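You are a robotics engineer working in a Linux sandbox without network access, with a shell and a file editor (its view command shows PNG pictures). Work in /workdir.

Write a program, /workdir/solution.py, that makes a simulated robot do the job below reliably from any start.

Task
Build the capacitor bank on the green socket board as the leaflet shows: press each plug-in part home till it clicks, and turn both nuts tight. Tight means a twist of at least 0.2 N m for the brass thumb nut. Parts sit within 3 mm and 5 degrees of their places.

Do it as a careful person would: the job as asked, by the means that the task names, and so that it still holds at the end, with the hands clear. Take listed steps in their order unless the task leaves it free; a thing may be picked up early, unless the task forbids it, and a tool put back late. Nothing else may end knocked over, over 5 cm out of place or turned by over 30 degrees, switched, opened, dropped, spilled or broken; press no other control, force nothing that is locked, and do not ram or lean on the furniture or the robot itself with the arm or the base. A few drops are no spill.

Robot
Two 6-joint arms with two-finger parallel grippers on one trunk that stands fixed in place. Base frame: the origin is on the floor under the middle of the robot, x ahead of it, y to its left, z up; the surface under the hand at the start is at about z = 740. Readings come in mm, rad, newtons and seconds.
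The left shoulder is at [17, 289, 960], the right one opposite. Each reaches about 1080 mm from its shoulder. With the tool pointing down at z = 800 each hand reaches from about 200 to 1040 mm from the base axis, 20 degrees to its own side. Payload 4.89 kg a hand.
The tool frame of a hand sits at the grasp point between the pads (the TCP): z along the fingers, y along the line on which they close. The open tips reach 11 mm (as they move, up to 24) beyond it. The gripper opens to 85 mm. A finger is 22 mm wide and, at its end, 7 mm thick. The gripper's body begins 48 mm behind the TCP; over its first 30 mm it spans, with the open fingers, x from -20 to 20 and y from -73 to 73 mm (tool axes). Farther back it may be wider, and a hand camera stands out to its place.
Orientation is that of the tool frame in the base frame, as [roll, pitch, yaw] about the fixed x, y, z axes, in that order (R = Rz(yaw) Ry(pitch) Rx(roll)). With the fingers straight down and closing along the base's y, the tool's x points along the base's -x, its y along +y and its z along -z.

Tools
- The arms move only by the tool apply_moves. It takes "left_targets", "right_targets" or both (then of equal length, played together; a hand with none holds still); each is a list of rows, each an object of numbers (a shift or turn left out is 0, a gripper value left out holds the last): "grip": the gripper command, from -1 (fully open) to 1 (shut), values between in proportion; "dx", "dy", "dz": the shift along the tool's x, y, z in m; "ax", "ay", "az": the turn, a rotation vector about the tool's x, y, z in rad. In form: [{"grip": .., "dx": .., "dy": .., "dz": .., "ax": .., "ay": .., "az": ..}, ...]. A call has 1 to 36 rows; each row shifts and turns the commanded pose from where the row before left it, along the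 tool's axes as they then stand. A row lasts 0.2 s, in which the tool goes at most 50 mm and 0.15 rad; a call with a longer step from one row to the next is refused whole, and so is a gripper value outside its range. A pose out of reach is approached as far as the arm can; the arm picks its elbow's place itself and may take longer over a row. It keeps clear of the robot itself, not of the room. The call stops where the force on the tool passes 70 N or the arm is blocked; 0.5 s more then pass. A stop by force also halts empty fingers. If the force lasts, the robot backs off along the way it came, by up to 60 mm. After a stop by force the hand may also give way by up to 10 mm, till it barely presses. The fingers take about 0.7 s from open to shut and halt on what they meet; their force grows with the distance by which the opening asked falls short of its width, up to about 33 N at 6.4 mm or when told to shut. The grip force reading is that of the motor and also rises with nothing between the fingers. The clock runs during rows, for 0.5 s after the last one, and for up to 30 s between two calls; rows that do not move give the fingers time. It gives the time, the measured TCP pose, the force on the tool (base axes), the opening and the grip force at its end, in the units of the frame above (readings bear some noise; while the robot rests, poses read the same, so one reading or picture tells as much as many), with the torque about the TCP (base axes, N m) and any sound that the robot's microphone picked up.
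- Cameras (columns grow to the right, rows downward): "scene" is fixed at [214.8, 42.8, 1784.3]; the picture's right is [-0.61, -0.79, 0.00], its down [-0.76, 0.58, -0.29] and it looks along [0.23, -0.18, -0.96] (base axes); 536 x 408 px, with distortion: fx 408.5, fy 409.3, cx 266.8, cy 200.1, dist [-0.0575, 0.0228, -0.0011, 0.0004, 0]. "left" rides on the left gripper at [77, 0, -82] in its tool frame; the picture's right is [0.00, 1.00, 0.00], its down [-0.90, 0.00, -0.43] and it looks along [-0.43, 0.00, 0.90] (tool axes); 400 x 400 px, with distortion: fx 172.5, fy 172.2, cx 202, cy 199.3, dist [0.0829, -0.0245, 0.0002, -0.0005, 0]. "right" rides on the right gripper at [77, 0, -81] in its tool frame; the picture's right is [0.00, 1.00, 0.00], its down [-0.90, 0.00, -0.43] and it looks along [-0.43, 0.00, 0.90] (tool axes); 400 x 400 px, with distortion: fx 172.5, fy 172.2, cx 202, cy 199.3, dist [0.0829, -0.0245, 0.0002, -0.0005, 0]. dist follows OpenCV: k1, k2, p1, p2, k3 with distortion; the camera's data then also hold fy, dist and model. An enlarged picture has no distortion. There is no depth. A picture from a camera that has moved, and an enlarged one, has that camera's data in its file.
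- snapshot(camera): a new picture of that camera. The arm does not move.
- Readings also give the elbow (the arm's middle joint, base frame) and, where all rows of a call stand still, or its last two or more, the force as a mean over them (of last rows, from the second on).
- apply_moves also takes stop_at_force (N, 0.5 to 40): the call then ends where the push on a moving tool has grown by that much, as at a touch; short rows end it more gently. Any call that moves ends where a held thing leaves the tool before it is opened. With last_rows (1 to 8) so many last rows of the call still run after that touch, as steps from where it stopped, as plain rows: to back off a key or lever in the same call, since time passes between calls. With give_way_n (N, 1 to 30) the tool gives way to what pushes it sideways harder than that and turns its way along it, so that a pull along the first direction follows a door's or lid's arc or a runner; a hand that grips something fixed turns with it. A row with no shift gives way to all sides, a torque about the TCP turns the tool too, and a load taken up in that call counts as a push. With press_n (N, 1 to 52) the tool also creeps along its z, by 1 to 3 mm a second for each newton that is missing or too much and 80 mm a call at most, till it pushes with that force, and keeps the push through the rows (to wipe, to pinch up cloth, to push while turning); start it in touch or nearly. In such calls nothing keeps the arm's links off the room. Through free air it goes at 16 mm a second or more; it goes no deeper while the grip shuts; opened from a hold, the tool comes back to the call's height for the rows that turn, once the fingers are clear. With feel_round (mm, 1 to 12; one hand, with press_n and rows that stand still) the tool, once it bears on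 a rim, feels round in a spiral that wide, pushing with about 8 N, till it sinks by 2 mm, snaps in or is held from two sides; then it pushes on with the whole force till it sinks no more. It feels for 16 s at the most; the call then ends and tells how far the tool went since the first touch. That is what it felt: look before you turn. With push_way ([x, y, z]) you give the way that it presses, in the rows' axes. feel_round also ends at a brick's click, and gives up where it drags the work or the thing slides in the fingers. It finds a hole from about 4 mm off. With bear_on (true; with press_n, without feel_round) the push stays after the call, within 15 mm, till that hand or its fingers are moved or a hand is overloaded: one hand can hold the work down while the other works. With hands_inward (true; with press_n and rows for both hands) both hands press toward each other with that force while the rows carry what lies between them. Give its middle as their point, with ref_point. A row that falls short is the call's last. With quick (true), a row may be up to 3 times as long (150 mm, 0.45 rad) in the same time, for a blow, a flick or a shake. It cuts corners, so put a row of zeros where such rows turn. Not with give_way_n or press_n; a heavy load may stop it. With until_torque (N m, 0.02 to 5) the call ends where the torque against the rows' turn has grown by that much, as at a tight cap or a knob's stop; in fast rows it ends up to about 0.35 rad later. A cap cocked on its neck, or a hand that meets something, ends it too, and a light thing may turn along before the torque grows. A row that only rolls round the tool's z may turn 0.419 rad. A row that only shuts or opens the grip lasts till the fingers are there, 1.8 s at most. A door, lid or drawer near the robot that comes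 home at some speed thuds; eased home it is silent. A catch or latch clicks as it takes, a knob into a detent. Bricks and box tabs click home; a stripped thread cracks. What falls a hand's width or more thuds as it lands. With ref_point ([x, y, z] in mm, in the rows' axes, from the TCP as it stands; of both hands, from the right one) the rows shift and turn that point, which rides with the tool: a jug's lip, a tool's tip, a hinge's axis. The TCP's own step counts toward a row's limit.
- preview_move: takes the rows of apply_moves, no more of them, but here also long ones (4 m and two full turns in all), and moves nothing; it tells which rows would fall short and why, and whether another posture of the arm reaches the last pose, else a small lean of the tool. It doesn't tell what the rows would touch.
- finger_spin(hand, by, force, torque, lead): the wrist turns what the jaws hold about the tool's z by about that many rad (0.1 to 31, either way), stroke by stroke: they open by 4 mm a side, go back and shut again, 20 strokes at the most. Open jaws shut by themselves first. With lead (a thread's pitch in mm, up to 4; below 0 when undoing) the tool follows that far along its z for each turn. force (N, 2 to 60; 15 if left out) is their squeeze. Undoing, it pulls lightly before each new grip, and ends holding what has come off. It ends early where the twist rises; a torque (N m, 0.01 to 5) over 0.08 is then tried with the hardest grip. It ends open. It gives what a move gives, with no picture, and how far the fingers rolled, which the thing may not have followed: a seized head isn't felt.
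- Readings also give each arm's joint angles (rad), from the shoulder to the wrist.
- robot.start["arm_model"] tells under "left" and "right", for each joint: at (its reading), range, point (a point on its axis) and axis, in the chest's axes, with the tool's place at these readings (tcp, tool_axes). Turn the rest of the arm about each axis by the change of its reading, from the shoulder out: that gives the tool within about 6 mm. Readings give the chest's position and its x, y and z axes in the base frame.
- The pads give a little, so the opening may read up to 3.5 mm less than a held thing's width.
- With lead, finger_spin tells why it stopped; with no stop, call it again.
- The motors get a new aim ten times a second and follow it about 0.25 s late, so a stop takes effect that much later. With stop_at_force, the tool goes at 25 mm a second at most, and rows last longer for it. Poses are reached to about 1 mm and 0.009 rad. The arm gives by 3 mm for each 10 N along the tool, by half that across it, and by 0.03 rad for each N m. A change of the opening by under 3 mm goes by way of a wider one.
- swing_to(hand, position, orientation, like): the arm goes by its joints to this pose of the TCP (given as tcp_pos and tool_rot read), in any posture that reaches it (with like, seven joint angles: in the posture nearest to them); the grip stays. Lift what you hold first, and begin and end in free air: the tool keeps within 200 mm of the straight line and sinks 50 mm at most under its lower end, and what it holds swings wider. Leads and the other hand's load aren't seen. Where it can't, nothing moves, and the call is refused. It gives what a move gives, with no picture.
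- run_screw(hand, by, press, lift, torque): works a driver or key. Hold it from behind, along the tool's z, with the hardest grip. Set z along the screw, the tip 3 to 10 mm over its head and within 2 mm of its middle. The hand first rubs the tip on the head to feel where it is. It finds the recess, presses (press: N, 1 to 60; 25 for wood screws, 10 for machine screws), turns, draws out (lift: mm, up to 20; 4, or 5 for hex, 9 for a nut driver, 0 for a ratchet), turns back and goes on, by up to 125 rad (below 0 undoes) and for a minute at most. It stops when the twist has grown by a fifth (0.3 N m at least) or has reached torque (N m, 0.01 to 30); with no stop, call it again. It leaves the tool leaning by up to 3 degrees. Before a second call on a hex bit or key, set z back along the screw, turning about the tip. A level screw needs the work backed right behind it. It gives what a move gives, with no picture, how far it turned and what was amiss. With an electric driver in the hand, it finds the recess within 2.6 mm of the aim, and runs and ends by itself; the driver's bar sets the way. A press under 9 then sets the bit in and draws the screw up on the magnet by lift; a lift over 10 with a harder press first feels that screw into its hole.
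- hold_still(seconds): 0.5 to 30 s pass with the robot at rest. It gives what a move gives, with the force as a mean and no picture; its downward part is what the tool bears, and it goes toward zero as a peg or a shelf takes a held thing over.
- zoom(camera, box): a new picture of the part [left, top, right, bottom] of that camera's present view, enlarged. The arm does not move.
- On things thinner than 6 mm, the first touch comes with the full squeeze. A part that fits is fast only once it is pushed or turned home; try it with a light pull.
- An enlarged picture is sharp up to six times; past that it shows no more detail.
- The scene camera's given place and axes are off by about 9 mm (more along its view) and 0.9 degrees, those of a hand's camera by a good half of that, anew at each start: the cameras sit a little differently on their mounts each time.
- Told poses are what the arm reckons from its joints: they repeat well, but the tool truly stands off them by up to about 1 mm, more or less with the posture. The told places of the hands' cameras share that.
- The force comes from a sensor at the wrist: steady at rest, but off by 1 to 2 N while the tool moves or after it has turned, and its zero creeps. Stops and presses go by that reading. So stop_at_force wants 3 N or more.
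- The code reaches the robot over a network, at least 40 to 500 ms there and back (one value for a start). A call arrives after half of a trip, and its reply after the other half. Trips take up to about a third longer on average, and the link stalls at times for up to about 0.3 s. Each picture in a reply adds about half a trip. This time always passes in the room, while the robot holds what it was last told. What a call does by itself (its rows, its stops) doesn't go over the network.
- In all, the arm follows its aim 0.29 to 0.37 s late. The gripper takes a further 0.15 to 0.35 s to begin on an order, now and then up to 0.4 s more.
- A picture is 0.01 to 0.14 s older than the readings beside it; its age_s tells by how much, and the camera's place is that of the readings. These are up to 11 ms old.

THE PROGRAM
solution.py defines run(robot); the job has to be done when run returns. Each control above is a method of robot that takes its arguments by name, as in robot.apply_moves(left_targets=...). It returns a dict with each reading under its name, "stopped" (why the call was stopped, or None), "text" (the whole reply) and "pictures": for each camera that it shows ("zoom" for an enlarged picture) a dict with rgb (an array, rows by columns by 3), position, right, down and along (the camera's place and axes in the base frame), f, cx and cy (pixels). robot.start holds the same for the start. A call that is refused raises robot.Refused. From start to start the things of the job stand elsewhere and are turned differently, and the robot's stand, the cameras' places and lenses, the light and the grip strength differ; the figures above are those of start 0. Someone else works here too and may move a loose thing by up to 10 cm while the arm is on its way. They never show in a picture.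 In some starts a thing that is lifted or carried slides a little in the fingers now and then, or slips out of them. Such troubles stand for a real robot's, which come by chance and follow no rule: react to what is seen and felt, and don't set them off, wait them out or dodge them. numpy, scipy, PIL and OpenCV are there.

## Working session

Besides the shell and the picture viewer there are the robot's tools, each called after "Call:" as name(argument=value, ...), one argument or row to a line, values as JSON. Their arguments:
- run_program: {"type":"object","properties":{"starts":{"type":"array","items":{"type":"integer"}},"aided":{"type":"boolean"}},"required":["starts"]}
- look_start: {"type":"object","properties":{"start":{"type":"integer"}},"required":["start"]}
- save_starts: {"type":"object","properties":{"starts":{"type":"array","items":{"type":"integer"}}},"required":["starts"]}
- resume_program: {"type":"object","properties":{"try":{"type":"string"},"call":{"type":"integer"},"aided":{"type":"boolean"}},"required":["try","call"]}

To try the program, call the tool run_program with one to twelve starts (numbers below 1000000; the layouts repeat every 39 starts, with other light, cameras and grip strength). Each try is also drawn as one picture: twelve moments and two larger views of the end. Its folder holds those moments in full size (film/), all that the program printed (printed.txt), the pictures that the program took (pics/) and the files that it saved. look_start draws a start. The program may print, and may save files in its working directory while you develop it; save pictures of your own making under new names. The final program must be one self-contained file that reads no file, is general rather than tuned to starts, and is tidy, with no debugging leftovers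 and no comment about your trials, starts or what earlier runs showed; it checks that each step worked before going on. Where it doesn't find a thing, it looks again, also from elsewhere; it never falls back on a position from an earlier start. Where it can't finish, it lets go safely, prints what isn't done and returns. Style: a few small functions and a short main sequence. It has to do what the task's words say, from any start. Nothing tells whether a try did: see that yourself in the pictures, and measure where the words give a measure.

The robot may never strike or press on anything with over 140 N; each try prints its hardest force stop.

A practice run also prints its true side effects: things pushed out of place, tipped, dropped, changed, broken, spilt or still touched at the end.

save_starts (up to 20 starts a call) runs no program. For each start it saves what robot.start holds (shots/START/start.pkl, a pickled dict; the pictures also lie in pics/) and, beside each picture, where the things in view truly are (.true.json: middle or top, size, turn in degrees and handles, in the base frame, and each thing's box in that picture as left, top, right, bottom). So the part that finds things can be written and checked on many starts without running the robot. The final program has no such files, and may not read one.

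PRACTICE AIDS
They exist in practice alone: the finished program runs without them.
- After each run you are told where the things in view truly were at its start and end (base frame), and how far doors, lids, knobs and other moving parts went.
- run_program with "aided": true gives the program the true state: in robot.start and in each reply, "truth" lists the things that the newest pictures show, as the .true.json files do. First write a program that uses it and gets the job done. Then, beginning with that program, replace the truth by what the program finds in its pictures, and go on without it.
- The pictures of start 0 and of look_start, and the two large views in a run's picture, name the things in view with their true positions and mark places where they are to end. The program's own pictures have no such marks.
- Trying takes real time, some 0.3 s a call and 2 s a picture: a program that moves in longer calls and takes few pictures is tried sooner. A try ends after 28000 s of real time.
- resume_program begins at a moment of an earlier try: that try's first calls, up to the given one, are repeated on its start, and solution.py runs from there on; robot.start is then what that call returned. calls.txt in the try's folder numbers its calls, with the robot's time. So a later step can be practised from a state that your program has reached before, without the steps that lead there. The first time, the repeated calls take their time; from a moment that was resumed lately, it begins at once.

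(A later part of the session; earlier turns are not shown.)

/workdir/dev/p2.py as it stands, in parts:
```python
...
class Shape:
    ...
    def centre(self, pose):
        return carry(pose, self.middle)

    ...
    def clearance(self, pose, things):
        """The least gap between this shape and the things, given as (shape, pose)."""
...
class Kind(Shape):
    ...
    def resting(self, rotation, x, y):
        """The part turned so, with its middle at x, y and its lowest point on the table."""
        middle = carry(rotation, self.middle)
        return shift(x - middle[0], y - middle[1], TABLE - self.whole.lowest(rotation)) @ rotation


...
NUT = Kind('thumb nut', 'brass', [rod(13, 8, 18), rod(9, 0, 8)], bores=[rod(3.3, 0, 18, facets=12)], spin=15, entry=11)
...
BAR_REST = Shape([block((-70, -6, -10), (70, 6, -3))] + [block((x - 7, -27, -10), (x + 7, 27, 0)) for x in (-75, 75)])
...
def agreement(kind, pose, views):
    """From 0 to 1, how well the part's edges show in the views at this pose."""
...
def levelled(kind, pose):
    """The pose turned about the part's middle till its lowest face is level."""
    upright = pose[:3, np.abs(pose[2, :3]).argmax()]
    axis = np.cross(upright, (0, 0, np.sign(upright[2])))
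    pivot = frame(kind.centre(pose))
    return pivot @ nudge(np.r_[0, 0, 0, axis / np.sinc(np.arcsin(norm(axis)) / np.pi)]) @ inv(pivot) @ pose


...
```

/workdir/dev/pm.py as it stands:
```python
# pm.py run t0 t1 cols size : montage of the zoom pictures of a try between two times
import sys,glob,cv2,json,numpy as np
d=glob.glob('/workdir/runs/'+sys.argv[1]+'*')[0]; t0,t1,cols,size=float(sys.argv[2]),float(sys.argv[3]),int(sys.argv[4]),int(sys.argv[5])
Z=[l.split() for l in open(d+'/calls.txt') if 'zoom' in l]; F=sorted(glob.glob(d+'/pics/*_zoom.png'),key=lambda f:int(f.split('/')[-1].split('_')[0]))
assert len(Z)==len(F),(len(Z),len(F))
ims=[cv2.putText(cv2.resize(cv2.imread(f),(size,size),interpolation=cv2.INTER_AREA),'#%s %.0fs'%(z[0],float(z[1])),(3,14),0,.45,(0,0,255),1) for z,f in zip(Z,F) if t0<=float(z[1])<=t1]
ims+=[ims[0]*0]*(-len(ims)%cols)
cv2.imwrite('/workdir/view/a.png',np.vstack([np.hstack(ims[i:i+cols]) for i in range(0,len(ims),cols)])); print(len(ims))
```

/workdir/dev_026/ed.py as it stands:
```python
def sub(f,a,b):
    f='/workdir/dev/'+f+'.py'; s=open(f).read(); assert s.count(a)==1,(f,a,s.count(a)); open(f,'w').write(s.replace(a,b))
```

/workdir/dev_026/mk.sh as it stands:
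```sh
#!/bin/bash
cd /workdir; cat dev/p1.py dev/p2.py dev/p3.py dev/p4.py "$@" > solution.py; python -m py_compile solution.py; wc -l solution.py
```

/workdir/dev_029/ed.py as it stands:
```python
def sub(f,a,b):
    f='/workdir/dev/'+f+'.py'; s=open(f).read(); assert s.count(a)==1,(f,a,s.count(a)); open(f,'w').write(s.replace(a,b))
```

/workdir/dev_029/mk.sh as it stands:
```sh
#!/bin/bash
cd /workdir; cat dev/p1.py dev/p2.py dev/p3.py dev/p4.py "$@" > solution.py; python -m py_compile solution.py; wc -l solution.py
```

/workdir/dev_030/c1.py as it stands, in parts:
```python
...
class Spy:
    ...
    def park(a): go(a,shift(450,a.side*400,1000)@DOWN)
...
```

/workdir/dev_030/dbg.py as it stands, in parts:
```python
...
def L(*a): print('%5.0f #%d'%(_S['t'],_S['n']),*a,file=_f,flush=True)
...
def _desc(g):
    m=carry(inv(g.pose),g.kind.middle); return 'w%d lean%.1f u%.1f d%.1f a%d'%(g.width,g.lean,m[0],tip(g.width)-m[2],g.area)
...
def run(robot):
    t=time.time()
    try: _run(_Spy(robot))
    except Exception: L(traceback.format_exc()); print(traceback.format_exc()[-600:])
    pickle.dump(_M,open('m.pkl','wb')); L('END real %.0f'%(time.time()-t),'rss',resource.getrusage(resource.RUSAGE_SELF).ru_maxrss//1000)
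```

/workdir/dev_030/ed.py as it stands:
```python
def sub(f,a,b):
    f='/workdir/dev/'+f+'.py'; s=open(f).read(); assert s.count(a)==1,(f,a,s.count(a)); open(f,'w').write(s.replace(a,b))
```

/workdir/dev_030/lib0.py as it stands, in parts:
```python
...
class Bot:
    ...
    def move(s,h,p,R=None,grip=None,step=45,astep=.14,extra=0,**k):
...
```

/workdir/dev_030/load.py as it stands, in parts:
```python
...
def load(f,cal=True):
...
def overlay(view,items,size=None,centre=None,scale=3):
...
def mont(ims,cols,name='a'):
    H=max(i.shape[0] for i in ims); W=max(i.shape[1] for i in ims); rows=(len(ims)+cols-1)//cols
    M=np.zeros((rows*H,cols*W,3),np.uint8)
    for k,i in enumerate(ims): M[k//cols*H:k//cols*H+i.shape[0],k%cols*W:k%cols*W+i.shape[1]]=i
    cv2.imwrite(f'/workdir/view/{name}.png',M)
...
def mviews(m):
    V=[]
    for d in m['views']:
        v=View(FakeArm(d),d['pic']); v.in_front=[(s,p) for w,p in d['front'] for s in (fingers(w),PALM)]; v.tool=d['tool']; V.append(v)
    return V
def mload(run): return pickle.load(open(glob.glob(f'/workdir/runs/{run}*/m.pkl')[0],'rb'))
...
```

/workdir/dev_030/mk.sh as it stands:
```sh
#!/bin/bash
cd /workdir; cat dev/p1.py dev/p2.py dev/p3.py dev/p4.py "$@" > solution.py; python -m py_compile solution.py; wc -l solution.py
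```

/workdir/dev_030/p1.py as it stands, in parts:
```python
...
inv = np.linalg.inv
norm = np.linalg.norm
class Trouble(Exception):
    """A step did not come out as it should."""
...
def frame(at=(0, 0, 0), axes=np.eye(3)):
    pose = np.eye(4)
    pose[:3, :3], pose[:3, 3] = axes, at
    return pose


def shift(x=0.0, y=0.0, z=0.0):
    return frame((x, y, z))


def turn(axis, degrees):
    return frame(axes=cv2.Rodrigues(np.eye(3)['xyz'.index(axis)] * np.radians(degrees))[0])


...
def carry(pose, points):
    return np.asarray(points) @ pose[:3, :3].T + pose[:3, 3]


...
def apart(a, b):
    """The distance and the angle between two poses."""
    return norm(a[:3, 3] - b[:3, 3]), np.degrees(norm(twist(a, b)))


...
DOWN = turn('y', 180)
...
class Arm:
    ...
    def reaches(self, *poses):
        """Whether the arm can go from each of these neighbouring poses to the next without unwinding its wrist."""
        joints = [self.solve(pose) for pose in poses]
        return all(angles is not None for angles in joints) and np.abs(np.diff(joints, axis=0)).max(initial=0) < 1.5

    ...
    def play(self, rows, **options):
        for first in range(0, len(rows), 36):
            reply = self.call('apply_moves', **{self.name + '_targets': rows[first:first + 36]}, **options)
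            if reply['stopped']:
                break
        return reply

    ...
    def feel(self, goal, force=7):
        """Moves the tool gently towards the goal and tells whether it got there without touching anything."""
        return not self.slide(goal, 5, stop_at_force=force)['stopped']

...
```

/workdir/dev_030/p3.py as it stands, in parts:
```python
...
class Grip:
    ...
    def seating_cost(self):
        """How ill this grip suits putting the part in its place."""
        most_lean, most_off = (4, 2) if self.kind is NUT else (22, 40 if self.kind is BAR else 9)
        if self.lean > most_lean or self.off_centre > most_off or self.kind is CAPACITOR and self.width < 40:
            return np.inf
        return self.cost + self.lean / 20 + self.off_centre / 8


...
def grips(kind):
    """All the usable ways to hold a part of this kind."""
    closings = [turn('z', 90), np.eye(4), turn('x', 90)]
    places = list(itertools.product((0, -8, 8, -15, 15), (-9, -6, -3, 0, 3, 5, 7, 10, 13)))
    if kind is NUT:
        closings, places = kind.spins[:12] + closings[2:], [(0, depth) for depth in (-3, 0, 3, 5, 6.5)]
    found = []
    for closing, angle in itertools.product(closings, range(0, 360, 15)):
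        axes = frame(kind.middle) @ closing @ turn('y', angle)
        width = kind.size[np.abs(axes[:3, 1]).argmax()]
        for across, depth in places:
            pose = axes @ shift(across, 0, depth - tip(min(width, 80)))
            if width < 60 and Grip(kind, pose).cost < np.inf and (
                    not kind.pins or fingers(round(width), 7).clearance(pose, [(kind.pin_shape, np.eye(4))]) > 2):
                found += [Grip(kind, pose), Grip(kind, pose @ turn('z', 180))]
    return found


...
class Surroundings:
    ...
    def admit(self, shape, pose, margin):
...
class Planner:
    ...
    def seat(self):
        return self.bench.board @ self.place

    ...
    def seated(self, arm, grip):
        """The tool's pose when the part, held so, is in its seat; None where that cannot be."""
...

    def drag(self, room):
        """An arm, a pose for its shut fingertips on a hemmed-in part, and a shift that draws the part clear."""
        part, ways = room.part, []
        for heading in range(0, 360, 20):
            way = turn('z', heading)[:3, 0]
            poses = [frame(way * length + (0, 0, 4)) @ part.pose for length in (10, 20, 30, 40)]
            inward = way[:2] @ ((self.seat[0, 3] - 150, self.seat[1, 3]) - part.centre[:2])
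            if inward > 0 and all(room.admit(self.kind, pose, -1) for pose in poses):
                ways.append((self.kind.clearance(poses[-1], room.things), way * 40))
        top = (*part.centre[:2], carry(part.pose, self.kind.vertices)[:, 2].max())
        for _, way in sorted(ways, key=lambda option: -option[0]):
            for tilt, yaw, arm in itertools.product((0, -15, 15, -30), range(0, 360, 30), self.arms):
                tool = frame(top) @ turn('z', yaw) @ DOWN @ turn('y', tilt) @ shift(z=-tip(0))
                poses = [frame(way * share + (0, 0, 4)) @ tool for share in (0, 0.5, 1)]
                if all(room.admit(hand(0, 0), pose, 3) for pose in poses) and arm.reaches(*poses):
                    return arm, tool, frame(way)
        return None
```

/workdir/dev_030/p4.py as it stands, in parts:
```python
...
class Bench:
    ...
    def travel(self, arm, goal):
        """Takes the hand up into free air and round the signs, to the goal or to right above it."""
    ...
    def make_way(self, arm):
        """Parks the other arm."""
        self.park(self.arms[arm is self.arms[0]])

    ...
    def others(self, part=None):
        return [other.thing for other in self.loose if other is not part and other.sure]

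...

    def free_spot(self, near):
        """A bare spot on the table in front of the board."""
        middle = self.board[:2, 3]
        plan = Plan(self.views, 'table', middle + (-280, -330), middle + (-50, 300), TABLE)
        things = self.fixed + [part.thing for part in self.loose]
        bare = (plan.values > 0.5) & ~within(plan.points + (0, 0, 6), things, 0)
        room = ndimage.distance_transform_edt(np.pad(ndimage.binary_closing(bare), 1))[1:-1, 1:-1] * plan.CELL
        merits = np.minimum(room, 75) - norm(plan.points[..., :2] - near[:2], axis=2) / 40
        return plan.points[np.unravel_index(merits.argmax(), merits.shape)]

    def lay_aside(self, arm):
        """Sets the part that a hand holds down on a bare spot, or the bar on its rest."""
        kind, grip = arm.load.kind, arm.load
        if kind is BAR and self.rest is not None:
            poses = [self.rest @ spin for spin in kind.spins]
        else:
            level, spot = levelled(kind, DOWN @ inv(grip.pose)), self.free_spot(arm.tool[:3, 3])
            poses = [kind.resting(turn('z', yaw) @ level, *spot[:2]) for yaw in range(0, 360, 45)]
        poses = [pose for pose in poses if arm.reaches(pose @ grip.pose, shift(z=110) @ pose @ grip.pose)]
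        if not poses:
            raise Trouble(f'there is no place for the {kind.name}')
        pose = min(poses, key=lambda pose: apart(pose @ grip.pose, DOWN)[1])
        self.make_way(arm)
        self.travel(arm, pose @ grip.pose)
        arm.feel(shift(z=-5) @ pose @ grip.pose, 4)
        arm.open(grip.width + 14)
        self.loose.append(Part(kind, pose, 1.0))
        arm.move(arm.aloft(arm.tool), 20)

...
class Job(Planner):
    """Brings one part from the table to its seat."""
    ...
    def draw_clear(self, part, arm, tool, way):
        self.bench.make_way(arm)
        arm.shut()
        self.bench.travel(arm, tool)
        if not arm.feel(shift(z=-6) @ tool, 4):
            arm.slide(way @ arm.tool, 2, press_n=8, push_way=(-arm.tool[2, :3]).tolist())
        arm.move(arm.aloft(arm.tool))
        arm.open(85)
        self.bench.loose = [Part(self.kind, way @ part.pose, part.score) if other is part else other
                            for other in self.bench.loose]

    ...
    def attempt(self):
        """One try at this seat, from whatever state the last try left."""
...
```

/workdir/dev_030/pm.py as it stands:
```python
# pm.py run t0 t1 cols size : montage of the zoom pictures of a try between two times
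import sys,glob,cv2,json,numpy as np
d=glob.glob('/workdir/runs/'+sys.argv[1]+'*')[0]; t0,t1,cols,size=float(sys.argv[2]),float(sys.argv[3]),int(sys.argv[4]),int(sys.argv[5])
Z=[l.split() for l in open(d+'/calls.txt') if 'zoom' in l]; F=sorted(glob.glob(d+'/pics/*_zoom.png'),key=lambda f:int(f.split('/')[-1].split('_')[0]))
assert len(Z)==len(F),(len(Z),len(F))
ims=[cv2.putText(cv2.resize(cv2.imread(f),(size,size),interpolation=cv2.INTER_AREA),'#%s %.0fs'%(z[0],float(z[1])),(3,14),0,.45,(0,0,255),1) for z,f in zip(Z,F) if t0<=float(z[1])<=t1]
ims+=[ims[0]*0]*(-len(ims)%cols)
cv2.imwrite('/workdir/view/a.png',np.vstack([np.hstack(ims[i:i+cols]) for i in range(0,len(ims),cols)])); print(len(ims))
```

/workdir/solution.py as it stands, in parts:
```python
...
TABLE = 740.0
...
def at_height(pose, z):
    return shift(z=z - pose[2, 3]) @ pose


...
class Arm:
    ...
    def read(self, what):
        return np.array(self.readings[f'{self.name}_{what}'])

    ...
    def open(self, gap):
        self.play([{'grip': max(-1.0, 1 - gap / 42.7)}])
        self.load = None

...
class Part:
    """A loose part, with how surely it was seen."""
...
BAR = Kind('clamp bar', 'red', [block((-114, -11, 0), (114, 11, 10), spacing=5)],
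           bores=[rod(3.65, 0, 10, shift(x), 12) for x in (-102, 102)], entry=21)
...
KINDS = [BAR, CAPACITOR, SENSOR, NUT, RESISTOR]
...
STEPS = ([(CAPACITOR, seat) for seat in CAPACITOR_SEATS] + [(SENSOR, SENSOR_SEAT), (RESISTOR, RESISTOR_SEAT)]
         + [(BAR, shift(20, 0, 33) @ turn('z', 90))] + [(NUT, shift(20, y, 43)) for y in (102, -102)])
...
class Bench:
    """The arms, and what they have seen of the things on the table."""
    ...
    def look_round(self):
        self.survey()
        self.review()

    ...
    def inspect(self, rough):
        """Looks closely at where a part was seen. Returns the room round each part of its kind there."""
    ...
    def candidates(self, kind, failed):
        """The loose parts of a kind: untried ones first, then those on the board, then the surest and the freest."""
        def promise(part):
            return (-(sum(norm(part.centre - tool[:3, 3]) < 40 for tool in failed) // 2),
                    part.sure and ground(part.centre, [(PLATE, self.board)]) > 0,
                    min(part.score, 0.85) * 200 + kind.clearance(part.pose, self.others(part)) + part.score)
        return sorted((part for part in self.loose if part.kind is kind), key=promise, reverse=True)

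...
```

Call:
run_program(
  starts=[37388],
  aided=true,
)

```text
start 37388: the program ran to its end; ended at 60 s after 38 calls; force stops 0; side effects: none; picture: runs/034_start37388/film.png
truly, at the start (base frame, mm): red clamp bar middle [538.0, 50.0, 755.0], turned -96.0 degrees; yellow tank capacitor middle [418.0, 227.0, 750.0], turned -150.0 degrees; yellow tank capacitor middle [476.0, 3.0, 750.0], turned -58.0 degrees; yellow tank capacitor middle [748.0, 39.0, 750.0], turned 67.0 degrees; yellow tank capacitor middle [702.0, 331.0, 767.0], turned -88.0 degrees; yellow tank capacitor middle [762.0, 108.0, 750.0], turned -66.0 degrees; yellow tank capacitor middle [422.0, 139.0, 750.0], turned -111.0 degrees; blue current sensor middle [537.0, -110.0, 748.0], turned -130.0 degrees; white bleeder resistor middle [411.0, -61.0, 753.0], turned -148.0 degrees; brass thumb nut middle [525.0, -176.0, 749.0], turned 126.0 degrees; brass thumb nut middle [768.0, -302.0, 749.0], turned -97.0 degrees; antistatic pad middle [595.0, 258.0, 747.0], turned -90.0 degrees; bar rest middle [538.0, 50.0, 745.0], turned -96.0 degrees; antistatic pad middle [704.0, 281.0, 747.0], turned -88.0 degrees; socket board middle [650.0, 30.0, 778.0], turned -90.0 degrees; yellow patch lead middle [576.0, -414.0, 743.0]
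truly, at the end (base frame, mm): red clamp bar middle [538.0, 50.0, 755.0], turned -96.0 degrees; yellow tank capacitor middle [418.0, 227.0, 750.0], turned -150.0 degrees; yellow tank capacitor middle [476.0, 3.0, 750.0], turned -58.0 degrees; yellow tank capacitor middle [748.0, 39.0, 750.0], turned 67.0 degrees; yellow tank capacitor middle [702.0, 331.0, 767.0], turned -88.0 degrees; yellow tank capacitor middle [762.0, 108.0, 750.0], turned -66.0 degrees; yellow tank capacitor middle [422.0, 139.0, 750.0], turned -111.0 degrees; blue current sensor middle [537.0, -110.0, 748.0], turned -130.0 degrees; white bleeder resistor middle [411.0, -61.0, 753.0], turned -148.0 degrees; brass thumb nut middle [525.0, -176.0, 749.0], turned 126.0 degrees; brass thumb nut middle [768.0, -302.0, 749.0], turned -97.0 degrees; socket board middle [650.0, 30.0, 778.0], turned -90.0 degrees; bar rest middle [538.0, 50.0, 745.0], turned -96.0 degrees; antistatic pad middle [702.0, -196.0, 747.0], turned -90.0 degrees; leaflet middle [906.0, 119.0, 873.0], turned -93.0 degrees; antistatic pad middle [595.0, 258.0, 747.0], turned -90.0 degrees
saved
```

```bash
cd /workdir && cp dev/final_032.py solution.py && cat > dev/mkres.py <<'EOF'
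# mkres.py cal.pkl body.py : builds a dev-only solution that resumes with a stored calibration
import sys,base64,subprocess
blob=base64.b64encode(open(sys.argv[1],'rb').read()).decode()
head='''

import base64
_CAL=pickle.loads(base64.b64decode("%s"))
def resumed(robot,built=8):
    class R:
        Refused=robot.Refused
        start={**robot.start,'arm_model':_CAL['model'],'pictures':{n:{**l,'rgb':np.zeros((400,400,3))} for n,l in _CAL['lens'].items()}}
        def __getattr__(s,n): return getattr(robot,n)
    b=Bench(R())
    for a,m,o,t in zip(b.arms,_CAL['mounts'],_CAL['offsets'],_CAL['tints']): a.mount,a.offset,a.table_tint=m,o,t
    b.board,b.leaflet,b.built=_CAL['board'],_CAL['leaflet'],list(STEPS[:built])
    K={k.name:k for k in KINDS}
    b.loose=[Part(K[k],p,s) for k,p,s in _CAL['loose'] if K[k] in [kk for kk,_ in STEPS[built:]]]
    return b
'''%blob
open('/tmp/res.py','w').write(head+open(sys.argv[2]).read())
subprocess.run(['/workdir/dev/mk.sh','dev/dbg.py','/tmp/res.py'])
EOF
cat > dev/r_look.py <<'EOF'
def _run(robot):
    b=resumed(robot)
    b.rest=at_height([p for p in b.loose if p.kind is BAR][0].pose,TABLE+10)
    b.look_round()
    for i in range(3):
        b.retries=i
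        for r in b.candidates(BAR,[])[:1]: b.inspect(r)
        tr=_S['truth']; tr=tr['things'] if isinstance(tr,dict) else tr
        L([t for t in tr if 'bar' in t['name']])
    pickle.dump(dict(rest=b.rest),open('x.pkl','wb'))
EOF
python dev/mkres.py runs/034_start37388/cal.pkl dev/r_look.py
```

```text
1606 solution.py
```

Call:
resume_program(
  try="033_start37388",
  call=353,
  aided=true,
)

```text
start 37388: the program ran to its end; ended at 758 s after 31 calls; force stops 0; side effects: none; picture: runs/035_start37388/film.png
truly, at the start (base frame, mm): red clamp bar middle [538.0, 50.0, 755.0], turned -96.0 degrees; yellow tank capacitor middle [418.0, 227.0, 750.0], turned -150.0 degrees; yellow tank capacitor middle [476.0, 3.0, 750.0], turned -58.0 degrees; yellow tank capacitor middle [748.0, 39.0, 750.0], turned 67.0 degrees; yellow tank capacitor middle [702.0, 331.0, 767.0], turned -88.0 degrees; yellow tank capacitor middle [762.0, 108.0, 750.0], turned -66.0 degrees; yellow tank capacitor middle [422.0, 139.0, 750.0], turned -111.0 degrees; blue current sensor middle [537.0, -110.0, 748.0], turned -130.0 degrees; white bleeder resistor middle [411.0, -61.0, 753.0], turned -148.0 degrees; brass thumb nut middle [525.0, -176.0, 749.0], turned 126.0 degrees; brass thumb nut middle [768.0, -302.0, 749.0], turned -97.0 degrees; antistatic pad middle [595.0, 258.0, 747.0], turned -90.0 degrees; bar rest middle [538.0, 50.0, 745.0], turned -96.0 degrees; antistatic pad middle [704.0, 281.0, 747.0], turned -88.0 degrees; socket board middle [650.0, 30.0, 778.0], turned -90.0 degrees; yellow patch lead middle [576.0, -414.0, 743.0]
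truly, at the end (base frame, mm): red clamp bar middle [579.0, 49.0, 751.0], turned -90.0 degrees; yellow tank capacitor middle [670.0, -40.0, 774.0], turned 90.0 degrees; yellow tank capacitor middle [670.0, -12.0, 774.0], turned 90.0 degrees; yellow tank capacitor middle [670.0, 44.0, 774.0], turned -90.0 degrees; yellow tank capacitor middle [670.0, 72.0, 774.0], turned -90.0 degrees; yellow tank capacitor middle [670.0, 16.0, 775.0], turned -90.0 degrees; yellow tank capacitor middle [670.0, 100.0, 775.0], turned -90.0 degrees; blue current sensor middle [612.0, 82.0, 776.0], turned 90.0 degrees; white bleeder resistor middle [612.0, -22.0, 767.0], turned -90.0 degrees; brass thumb nut middle [525.0, -176.0, 749.0], turned 126.0 degrees; brass thumb nut middle [768.0, -302.0, 749.0], turned -97.0 degrees; bar rest middle [536.0, 50.0, 745.0], turned -94.0 degrees; socket board middle [650.0, 30.0, 778.0], turned -90.0 degrees; antistatic pad middle [595.0, 258.0, 747.0], turned -90.0 degrees; yellow patch lead middle [576.0, -414.0, 743.0]; antistatic pad middle [704.0, 281.0, 747.0], turned -89.0 degrees
```

```bash
cd /workdir && cut -c1-700 runs/035_start37388/log.txt; cat > /tmp/v.py <<'EOF'
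exec(open('/workdir/dev/load.py').read())
M=[m for m in mload('035_') if m['tag']=='inspect']
ims=[]
for m in M:
    V=mviews(m); print(m['pose'], agreement(BAR,m['pose'],V))
    ims+=[overlay(v,[(BAR,m['pose'])],scale=2)[:,:] for v in V]
mont([cv2.resize(i,(600,600),interpolation=cv2.INTER_AREA) for i in ims],3)
EOF
python /tmp/v.py
```

```text
  727 #16 STOCK board [649.9  29.8 762. ] leaflet [809.9 122.8] [('bar', 579, 48, 0.98), ('nut', 768, -301, 1.0), ('nut', 525, -176, 1.0), ('nut', 689, -446, 0.79), ('nut', 688, -381, 0.71), ('nut', 911, -326, 0.57), ('nut', 869, -374, 0.56), ('nut', 864, -320, 0.55)]
  745 #21  inspect clamp bar [578.7  47.7 752. ] 0.98 [([578.0, 48.0, 751.0], 1.0, 'err [-0.5 -0.8 -0. ] tilt 34.6/144')]
  745 #21 [{'name': 'red clamp bar', 'centre': [579.0, 49.0, 751.0], 'size': [228.0, 22.0, 10.0], 'yaw': -90.0, 'tilt': 144, 'foot_top_z': [740.0, 761.0]}, {'name': 'bar rest', 'centre': [536.0, 50.0, 745.0], 'size': [160.0, 50.0, 10.0], 'yaw': -94.0, 'tilt': 0, 'foot_top_z': [740.0, 750.0]}]
  751 #26  inspect clamp bar [578.5  48.2 751. ] 1.00 [([578.0, 48.0, 751.0], 1.0, 'err [-0.6 -0.7 -0.3] tilt 35.1/144')]
  751 #26 [{'name': 'red clamp bar', 'centre': [579.0, 49.0, 751.0], 'size': [228.0, 22.0, 10.0], 'yaw': -90.0, 'tilt': 144, 'foot_top_z': [740.0, 761.0]}, {'name': 'bar rest', 'centre': [536.0, 50.0, 745.0], 'size': [160.0, 50.0, 10.0], 'yaw': -94.0, 'tilt': 0, 'foot_top_z': [740.0, 750.0]}]
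  758 #31  inspect clamp bar [578.4  48.3 750.7] 1.00 [([578.0, 48.0, 751.0], 1.0, 'err [-0.6 -0.9 -0.1] tilt 33.2/144')]
  758 #31 [{'name': 'red clamp bar', 'centre': [579.0, 49.0, 751.0], 'size': [228.0, 22.0, 10.0], 'yaw': -90.0, 'tilt': 144, 'foot_top_z': [740.0, 761.0]}, {'name': 'bar rest', 'centre': [536.0, 50.0, 745.0], 'size': [160.0, 50.0, 10.0], 'yaw': -94.0, 'tilt': 0, 'foot_top_z': [740.0, 750.0]}]
  758 #31 END real 51 rss 477
[[ -0.    -0.82  -0.57 581.32]
 [  1.    -0.     0.    48.2 ]
 [ -0.    -0.57   0.82 746.84]
 [  0.     0.     0.     1.  ]] 1.0
[[  0.    -0.82  -0.57 581.28]
 [  1.    -0.     0.01  48.29]
 [ -0.01  -0.57   0.82 746.65]
 [  0.     0.     0.     1.  ]] 1.0
[[ -0.    -0.84  -0.55 581.11]
 [  1.    -0.     0.    48.1 ]
 [ -0.    -0.55   0.84 746.76]
 [  0.     0.     0.     1.  ]] 1.0
```

View /workdir/view/a.png

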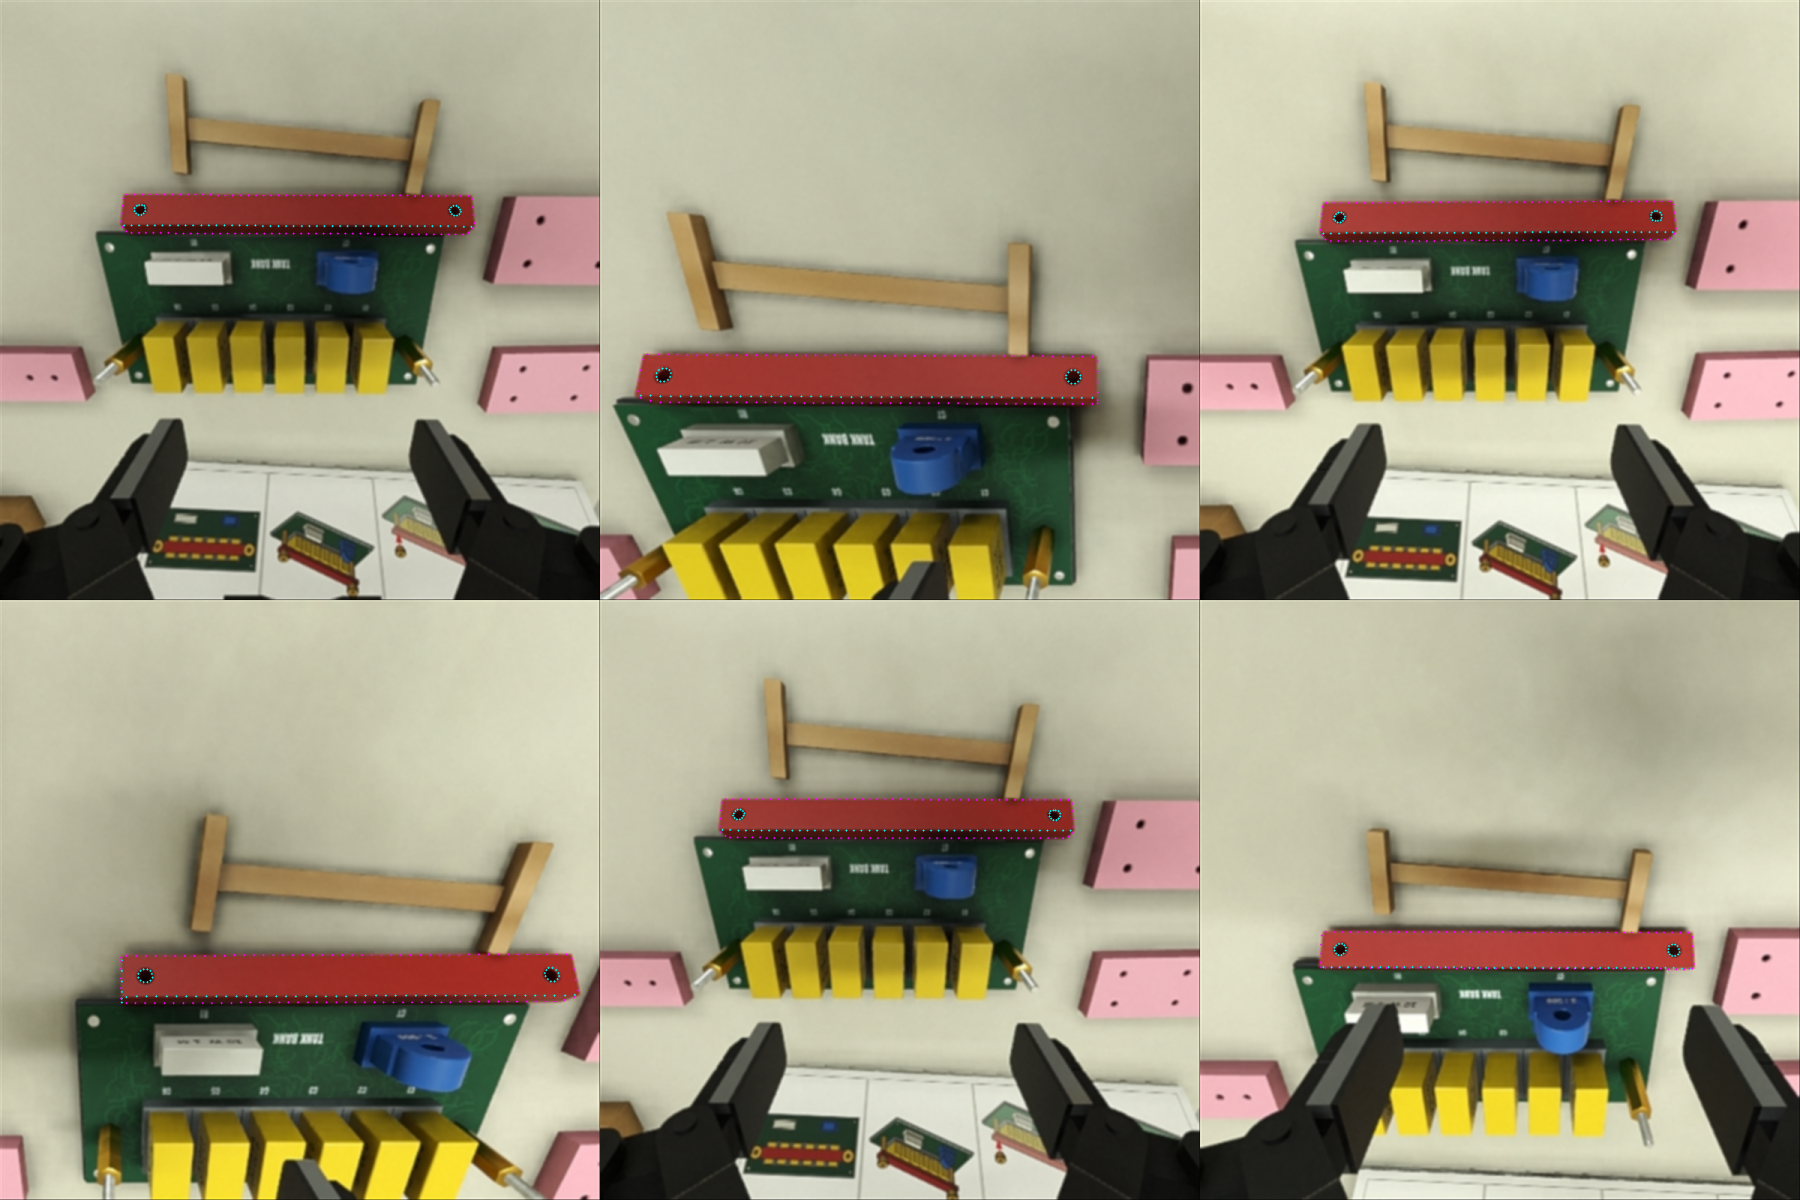

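```bash
cd /workdir && cp -r dev dev_032 && python - <<'EOF'
exec(open('/workdir/dev/ed.py').read())
sub('p3',"""        most_lean, most_off = (4, 2) if self.kind is NUT else (22, 40 if self.kind is BAR else 9)
""","""        most_lean, most_off = {NUT: (4, 2), BAR: (18, 45)}.get(self.kind, (22, 9))
""")
sub('p3',"""    places = list(itertools.product((0, -8, 8, -15, 15), (-9, -6, -3, 0, 3, 5, 7, 10, 13)))
    if kind is NUT:
        closings, places = kind.spins[:12] + closings[2:], [(0, depth) for depth in (-3, 0, 3, 5, 6.5)]
    found = []
    for closing, angle in itertools.product(closings, range(0, 360, 15)):
        axes = frame(kind.middle) @ closing @ turn('y', angle)
        width = kind.size[np.abs(axes[:3, 1]).argmax()]
        for across, depth in places:
""","""    places, depths = (0, -8, 8, -15, 15), (-9, -6, -3, 0, 3, 5, 7, 10, 13)
    if kind is NUT:
        closings, places, depths = kind.spins[:12] + closings[2:], (0,), (-3, 0, 3, 5, 6.5)
    if kind is BAR:   # a fallen bar may lean on something, and be free only near an end
        closings, places = closings[1:] + [turn('x', -24), turn('x', 24)], (0, -15, 15, -40, 40, -70, 70, -103, 103)
    found = []
    for closing, angle in itertools.product(closings, range(0, 360, 15)):
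        axes = frame(kind.middle) @ closing @ turn('y', angle)
        width = kind.size[np.abs(axes[:3, 1]).argmax()]
        for across, depth in itertools.product(places, depths):
""")
sub('p3',"""    def drag(self, room):
        \"\"\"An arm, a pose for its shut fingertips on a hemmed-in part, and a shift that draws the part clear.\"\"\"
        part, ways = room.part, []
        for heading in range(0, 360, 20):
            way = turn('z', heading)[:3, 0]
            poses = [frame(way * length + (0, 0, 4)) @ part.pose for length in (10, 20, 30, 40)]
            inward = way[:2] @ ((self.seat[0, 3] - 150, self.seat[1, 3]) - part.centre[:2])
            if inward > 0 and all(room.admit(self.kind, pose, -1) for pose in poses):
                ways.append((self.kind.clearance(poses[-1], room.things), way * 40))
        top = (*part.centre[:2], carry(part.pose, self.kind.vertices)[:, 2].max())
        for _, way in sorted(ways, key=lambda option: -option[0]):
""","""    def ways_clear(self, room):
        \"\"\"The shifts along which a hemmed-in part can slide, the best first.\"\"\"
        kind, part = self.kind, room.part

        def trail(way):
            return [frame(way * share + (0, 0, 4)) @ part.pose for share in (0.25, 0.5, 0.75, 1)]

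        def crowding(way):
            return -kind.clearance(trail(way)[-1], room.things)

        if kind is BAR:   # sideways, where it may push its light rest a little, or else endways off the board
            along = part.pose[:3, 0] * (1, 1, 0) * np.sign(part.pose[:3, 0] @ (part.centre - self.seat[:3, 3]))
            ways = sorted((np.cross(along, (0, 0, side)) for side in (-18, 18)), key=crowding) + [along * 40]
            firm = [thing for thing in room.things if thing[0] is not BAR_REST]
            return [way for way in ways if all(kind.clearance(pose, firm) > -1 for pose in trail(way))]
        inward = self.seat[:3, 3] - (150, 0, 0) - part.centre
        ways = [turn('z', heading)[:3, 0] * 40 for heading in range(0, 360, 20)]
        return sorted((way for way in ways if way @ inward > 0
                       and all(room.admit(kind, pose, -1) for pose in trail(way))), key=crowding)

    def drag(self, room):
        \"\"\"An arm, a pose for its shut fingertips on a hemmed-in part, and a shift that draws the part clear.\"\"\"
        part, skin = room.part, carry(room.part.pose, self.kind.skin)
        top = (*part.centre[:2], skin[norm(skin - part.centre, axis=1) < 30, 2].max())
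        for way in self.ways_clear(room):
""")
sub('p4',"if not arm.feel(shift(z=-6) @ tool, 4):","if not arm.feel(shift(z=-12) @ tool, 4):")
sub('p4',"""        \"\"\"Sets the part that a hand holds down on a bare spot, or the bar on its rest.\"\"\"
        kind, grip = arm.load.kind, arm.load
        if kind is BAR and self.rest is not None:
            poses = [self.rest @ spin for spin in kind.spins]
        else:
            level, spot = levelled(kind, DOWN @ inv(grip.pose)), self.free_spot(arm.tool[:3, 3])
            poses = [kind.resting(turn('z', yaw) @ level, *spot[:2]) for yaw in range(0, 360, 45)]
        poses = [pose for pose in poses if arm.reaches(pose @ grip.pose, shift(z=110) @ pose @ grip.pose)]
        if not poses:
            raise Trouble(f'there is no place for the {kind.name}')
        pose = min(poses, key=lambda pose: apart(pose @ grip.pose, DOWN)[1])
""","""        \"\"\"Sets the part that a hand holds down on a bare spot.\"\"\"
        kind, grip, things = arm.load.kind, arm.load, self.fixed + self.others()
        level, spot = levelled(kind, DOWN @ inv(grip.pose)), self.free_spot(arm.tool[:3, 3], max(75, kind.size[0] / 2))
        poses = [kind.resting(turn('z', yaw) @ level, *spot[:2]) for yaw in range(0, 360, 45)]
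        poses = [pose for pose in poses if arm.reaches(pose @ grip.pose, shift(z=110) @ pose @ grip.pose)]
        if not poses:
            raise Trouble(f'there is no place for the {kind.name}')
        pose = min(poses, key=lambda pose: apart(pose @ grip.pose, DOWN)[1] - 10 * kind.clearance(pose, things))
""")
sub('p4',"""    def free_spot(self, near):
        \"\"\"A bare spot on the table in front of the board.\"\"\"""","""    def free_spot(self, near, radius):
        \"\"\"A bare spot on the table in front of the board, of this radius if there is one.\"\"\"""")
sub('p4',"np.minimum(room, 75)","np.minimum(room, radius)")
EOF
cat > dev/r_drop.py <<'EOF'
class Dropped(Trouble): pass
def _bar():
    tr=_S['truth']; tr=tr['things'] if isinstance(tr,dict) else tr
    return [(t['name'][-4:],t['centre'],t['yaw'],t['tilt']) for t in tr or [] if 'bar' in t['name']]
def _run(robot):
    b=resumed(robot); rng=np.random.default_rng(SEED)
    home=[p for p in b.loose if p.kind is BAR][0].pose
    b.rest=at_height(home,TABLE+10)
    b.look_round()
    real=Job.set_in; left=[DROPS]
    def fake(s,arm):
        if not left[0]: return real(s,arm)
        left[0]-=1
        L('RECOVERED',_desc(arm.load))
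        share=rng.uniform(*SHARE); c=BAR.centre(home)*(1-share)+BAR.centre(s.seat)*share+(0,rng.uniform(-15,15),0)
        tool=s.seated(arm,arm.load); pv=frame(BAR.centre(s.seat))
        tool=frame(c)@turn('z',rng.uniform(-6,6))@turn('y',rng.uniform(-25,25))@turn('x',rng.uniform(-5,5))@inv(pv)@tool
        b.make_way(arm); b.travel(arm,at_height(tool,TABLE))
        arm.play([{'grip':0.2}]); arm.move(shift(z=30)@arm.tool); L('DROPPED share %.2f'%share)
        raise Dropped('dropped')
    Job.set_in=fake
    job=Job(b,*STEPS[8]); b.retries=0
    while True:
        try: job.attempt(); break
        except Trouble as e:
            b.retries+=1; L('setback',b.retries,e,_bar())
            if isinstance(e,Dropped): job=Job(b,*STEPS[8]); b.retries=1
            if b.retries>7: L('GIVEN UP'); print('given up, drops left',left); break
    for a in b.arms: b.park(a)
EOF
cat > dev/drop.sh <<'EOF'
#!/bin/bash
# drop.sh cal seed drops lo hi
cd /workdir; (echo "SEED=$2; DROPS=$3; SHARE=($4,$5)"; cat dev/r_drop.py) > /tmp/body.py; python dev/mkres.py $1 /tmp/body.py
EOF
chmod +x dev/drop.sh; cat > /tmp/t.py <<'EOF'
exec(open('/workdir/dev/load.py').read())
t=time.time(); G=grips(BAR); print(len(G),time.time()-t)
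import collections
print(collections.Counter((g.width,round(g.lean),round(g.off_centre)) for g in G if g.lean<=115).most_common(70))
EOF
python /tmp/t.py; dev/drop.sh runs/034_start37388/cal.pkl 1 8 0 1
```

```text
1184 0.8293626308441162
[((10, 90, 15), 80), ((10, 90, 40), 80), ((10, 90, 70), 80), ((10, 90, 103), 80), ((10, 90, 0), 40), ((22, 24, 15), 40), ((22, 24, 40), 40), ((22, 24, 70), 40), ((22, 24, 103), 40), ((22, 0, 15), 24), ((22, 0, 40), 24), ((22, 0, 70), 24), ((22, 0, 103), 24), ((22, 28, 70), 24), ((22, 28, 103), 24), ((22, 24, 0), 20), ((22, 15, 40), 16), ((22, 15, 70), 16), ((22, 15, 103), 16), ((22, 28, 40), 16), ((22, 0, 0), 12), ((22, 15, 15), 8), ((22, 15, 0), 4)]
1639 solution.py
```

Call:
resume_program(
  try="033_start37388",
  call=353,
  aided=true,
)

```text
start 37388: the program ran to its end; ended at 1036 s after 190 calls; force stops 0; side effects: none; picture: runs/036_start37388/film.png
truly, at the start (base frame, mm): red clamp bar middle [538.0, 50.0, 755.0], turned -96.0 degrees; yellow tank capacitor middle [418.0, 227.0, 750.0], turned -150.0 degrees; yellow tank capacitor middle [476.0, 3.0, 750.0], turned -58.0 degrees; yellow tank capacitor middle [748.0, 39.0, 750.0], turned 67.0 degrees; yellow tank capacitor middle [702.0, 331.0, 767.0], turned -88.0 degrees; yellow tank capacitor middle [762.0, 108.0, 750.0], turned -66.0 degrees; yellow tank capacitor middle [422.0, 139.0, 750.0], turned -111.0 degrees; blue current sensor middle [537.0, -110.0, 748.0], turned -130.0 degrees; white bleeder resistor middle [411.0, -61.0, 753.0], turned -148.0 degrees; brass thumb nut middle [525.0, -176.0, 749.0], turned 126.0 degrees; brass thumb nut middle [768.0, -302.0, 749.0], turned -97.0 degrees; antistatic pad middle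 [595.0, 258.0, 747.0], turned -90.0 degrees; bar rest middle [538.0, 50.0, 745.0], turned -96.0 degrees; antistatic pad middle [704.0, 281.0, 747.0], turned -88.0 degrees; socket board middle [650.0, 30.0, 778.0], turned -90.0 degrees; yellow patch lead middle [576.0, -414.0, 743.0]
truly, at the end (base frame, mm): red clamp bar middle [532.0, 49.0, 745.0], turned -91.0 degrees; yellow tank capacitor middle [670.0, -40.0, 774.0], turned 90.0 degrees; yellow tank capacitor middle [670.0, -12.0, 774.0], turned 90.0 degrees; yellow tank capacitor middle [670.0, 44.0, 774.0], turned -90.0 degrees; yellow tank capacitor middle [670.0, 72.0, 774.0], turned -90.0 degrees; yellow tank capacitor middle [670.0, 16.0, 775.0], turned -90.0 degrees; yellow tank capacitor middle [670.0, 100.0, 775.0], turned -90.0 degrees; blue current sensor middle [612.0, 82.0, 776.0], turned 90.0 degrees; white bleeder resistor middle [612.0, -22.0, 767.0], turned -90.0 degrees; brass thumb nut middle [525.0, -176.0, 749.0], turned 126.0 degrees; brass thumb nut middle [768.0, -302.0, 749.0], turned -97.0 degrees; yellow patch lead middle [576.0, -414.0, 743.0]; orange patch lead middle [576.0, -532.0, 743.0]; antistatic pad middle [595.0, 258.0, 747.0], turned -90.0 degrees; yellow patch plug middle [690.0, -381.0, 747.0], turned -90.0 degrees; yellow patch plug middle [690.0, -447.0, 747.0], turned -90.0 degrees
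given up, drops left [8]
```

```bash
cd /workdir && cut -c1-260 runs/036_start37388/log.txt | grep -v STOCK | head -40; python dev/pm.py 036_start37388 740 830 6 300
```

```text
  742 #19  plate [649.   29.1] 0.91 yaw 0.17 [([650.0, 30.0], -90.0)]
  748 #24  inspect clamp bar [578.6  47.7 752.3] 0.97 [([579.0, 48.0, 751.0], 1.0, 'err [-0.5 -1.  -0.3] tilt 35.3/144')]
  758 #28   CALL apply_moves l {'stop_at_force': 4} stop: the force on the tool changed by as much as was asked; the c heard: None tcp [578.7, 48.5, 784.8] F [0.0, 0.1, 1.9] gap 0.0 []
  766 #32  done draw_clear
  766 #32 TROUBLE in choose a clamp bar was hemmed in and had to be drawn clear gaps [85, 85]
  766 #32 setback 1 a clamp bar was hemmed in and had to be drawn clear [(' bar', [579.0, 49.0, 751.0], -90.0, 144), ('rest', [536.0, 50.0, 745.0], -94.0, 0)]
  769 #35  plate [649.7  29.2] 0.92 yaw 0.18 [([650.0, 30.0], -90.0)]
  773 #39  occupant None
  777 #43  inspect clamp bar [560.5  48.  750.7] 1.00 [([566.0, 48.0, 745.0], 1.0, 'err [-0.4 -0.9 -0.4] tilt 0.0/180')]
  788 #46   CALL apply_moves l {'stop_at_force': 4} stop: the force on the tool changed by as much as was asked; the c heard: None tcp [565.9, 47.9, 773.8] F [0.0, 0.4, 2.1] gap 0.0 []
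  795 #50  done draw_clear
  795 #50 TROUBLE in choose a clamp bar was hemmed in and had to be drawn clear gaps [85, 85]
  795 #50 setback 2 a clamp bar was hemmed in and had to be drawn clear [(' bar', [566.0, 49.0, 745.0], -90.0, 180), ('rest', [530.0, 50.0, 745.0], -90.0, 0)]
  797 #52  plate [649.2  28.9] 0.92 yaw 0.21 [([650.0, 30.0], -90.0)]
  801 #56  occupant None
  805 #60  inspect clamp bar [547.6  48.2 744.6] 1.00 [([548.0, 49.0, 745.0], 0.99, 'err [-0.6 -0.4 -0.1] tilt 0.0/180')]
  816 #63   CALL apply_moves l {'stop_at_force': 4} stop: the force on the tool changed by as much as was asked; the c heard: None tcp [548.6, 48.6, 773.6] F [0.1, -0.6, 1.3] gap 0.0 []
  823 #67  done draw_clear
  823 #67 TROUBLE in choose a clamp bar was hemmed in and had to be drawn clear gaps [85, 85]
  823 #67 setback 3 a clamp bar was hemmed in and had to be drawn clear [(' bar', [549.0, 49.0, 745.0], -90.0, 180), ('rest', [513.0, 51.0, 745.0], -90.0, 0)]
  825 #69  plate [649.5  29.1] 0.93 yaw 0.13 [([650.0, 30.0], -90.0)]
  829 #73  occupant None
  833 #77  inspect clamp bar [530.4  48.7 744.9] 0.99 []
  852 #93 TROUBLE in choose no clamp bar could be lifted gaps [85, 85]
  852 #93 setback 4 no clamp bar could be lifted [(' bar', [532.0, 49.0, 745.0], -91.0, 180)]
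  872 #96  plate [649.5  28.9] 0.92 yaw 0.18 [([650.0, 30.0], -90.0)]
  876 #100  occupant None
  893 #116 TROUBLE in choose no clamp bar could be lifted gaps [85, 85]
  893 #116 setback 5 no clamp bar could be lifted [(' bar', [532.0, 49.0, 745.0], -91.0, 180), ('rest', [496.0, 51.0, 745.0], -91.0, 0)]
  915 #119  plate [649.5  29.2] 0.92 yaw 0.21 [([650.0, 30.0], -90.0)]
  920 #124  occupant None
  937 #140 TROUBLE in choose no clamp bar could be lifted gaps [85, 85]
  937 #140 setback 6 no clamp bar could be lifted [(' bar', [532.0, 49.0, 745.0], -91.0, 180), ('rest', [496.0, 51.0, 745.0], -91.0, 0)]
  956 #143  plate [649.5  29. ] 0.93 yaw 0.18 [([650.0, 30.0], -90.0)]
  961 #148  occupant None
  978 #164 TROUBLE in choose no clamp bar could be lifted gaps [85, 85]
  978 #164 setback 7 no clamp bar could be lifted [(' bar', [532.0, 49.0, 745.0], -91.0, 180), ('rest', [496.0, 51.0, 745.0], -91.0, 0)]
  994 #167  plate [649.3  29.5] 0.93 yaw 0.14 [([650.0, 30.0], -90.0)]
  999 #172  occupant None
 1017 #188 TROUBLE in choose no clamp bar could be lifted gaps [85, 85]Traceback (most recent call last):
  File "/workdir/dev/pm.py", line 5, in <module>
    assert len(Z)==len(F),(len(Z),len(F))
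           ^^^^^^^^^^^^^^
AssertionError: (172, 78)
```

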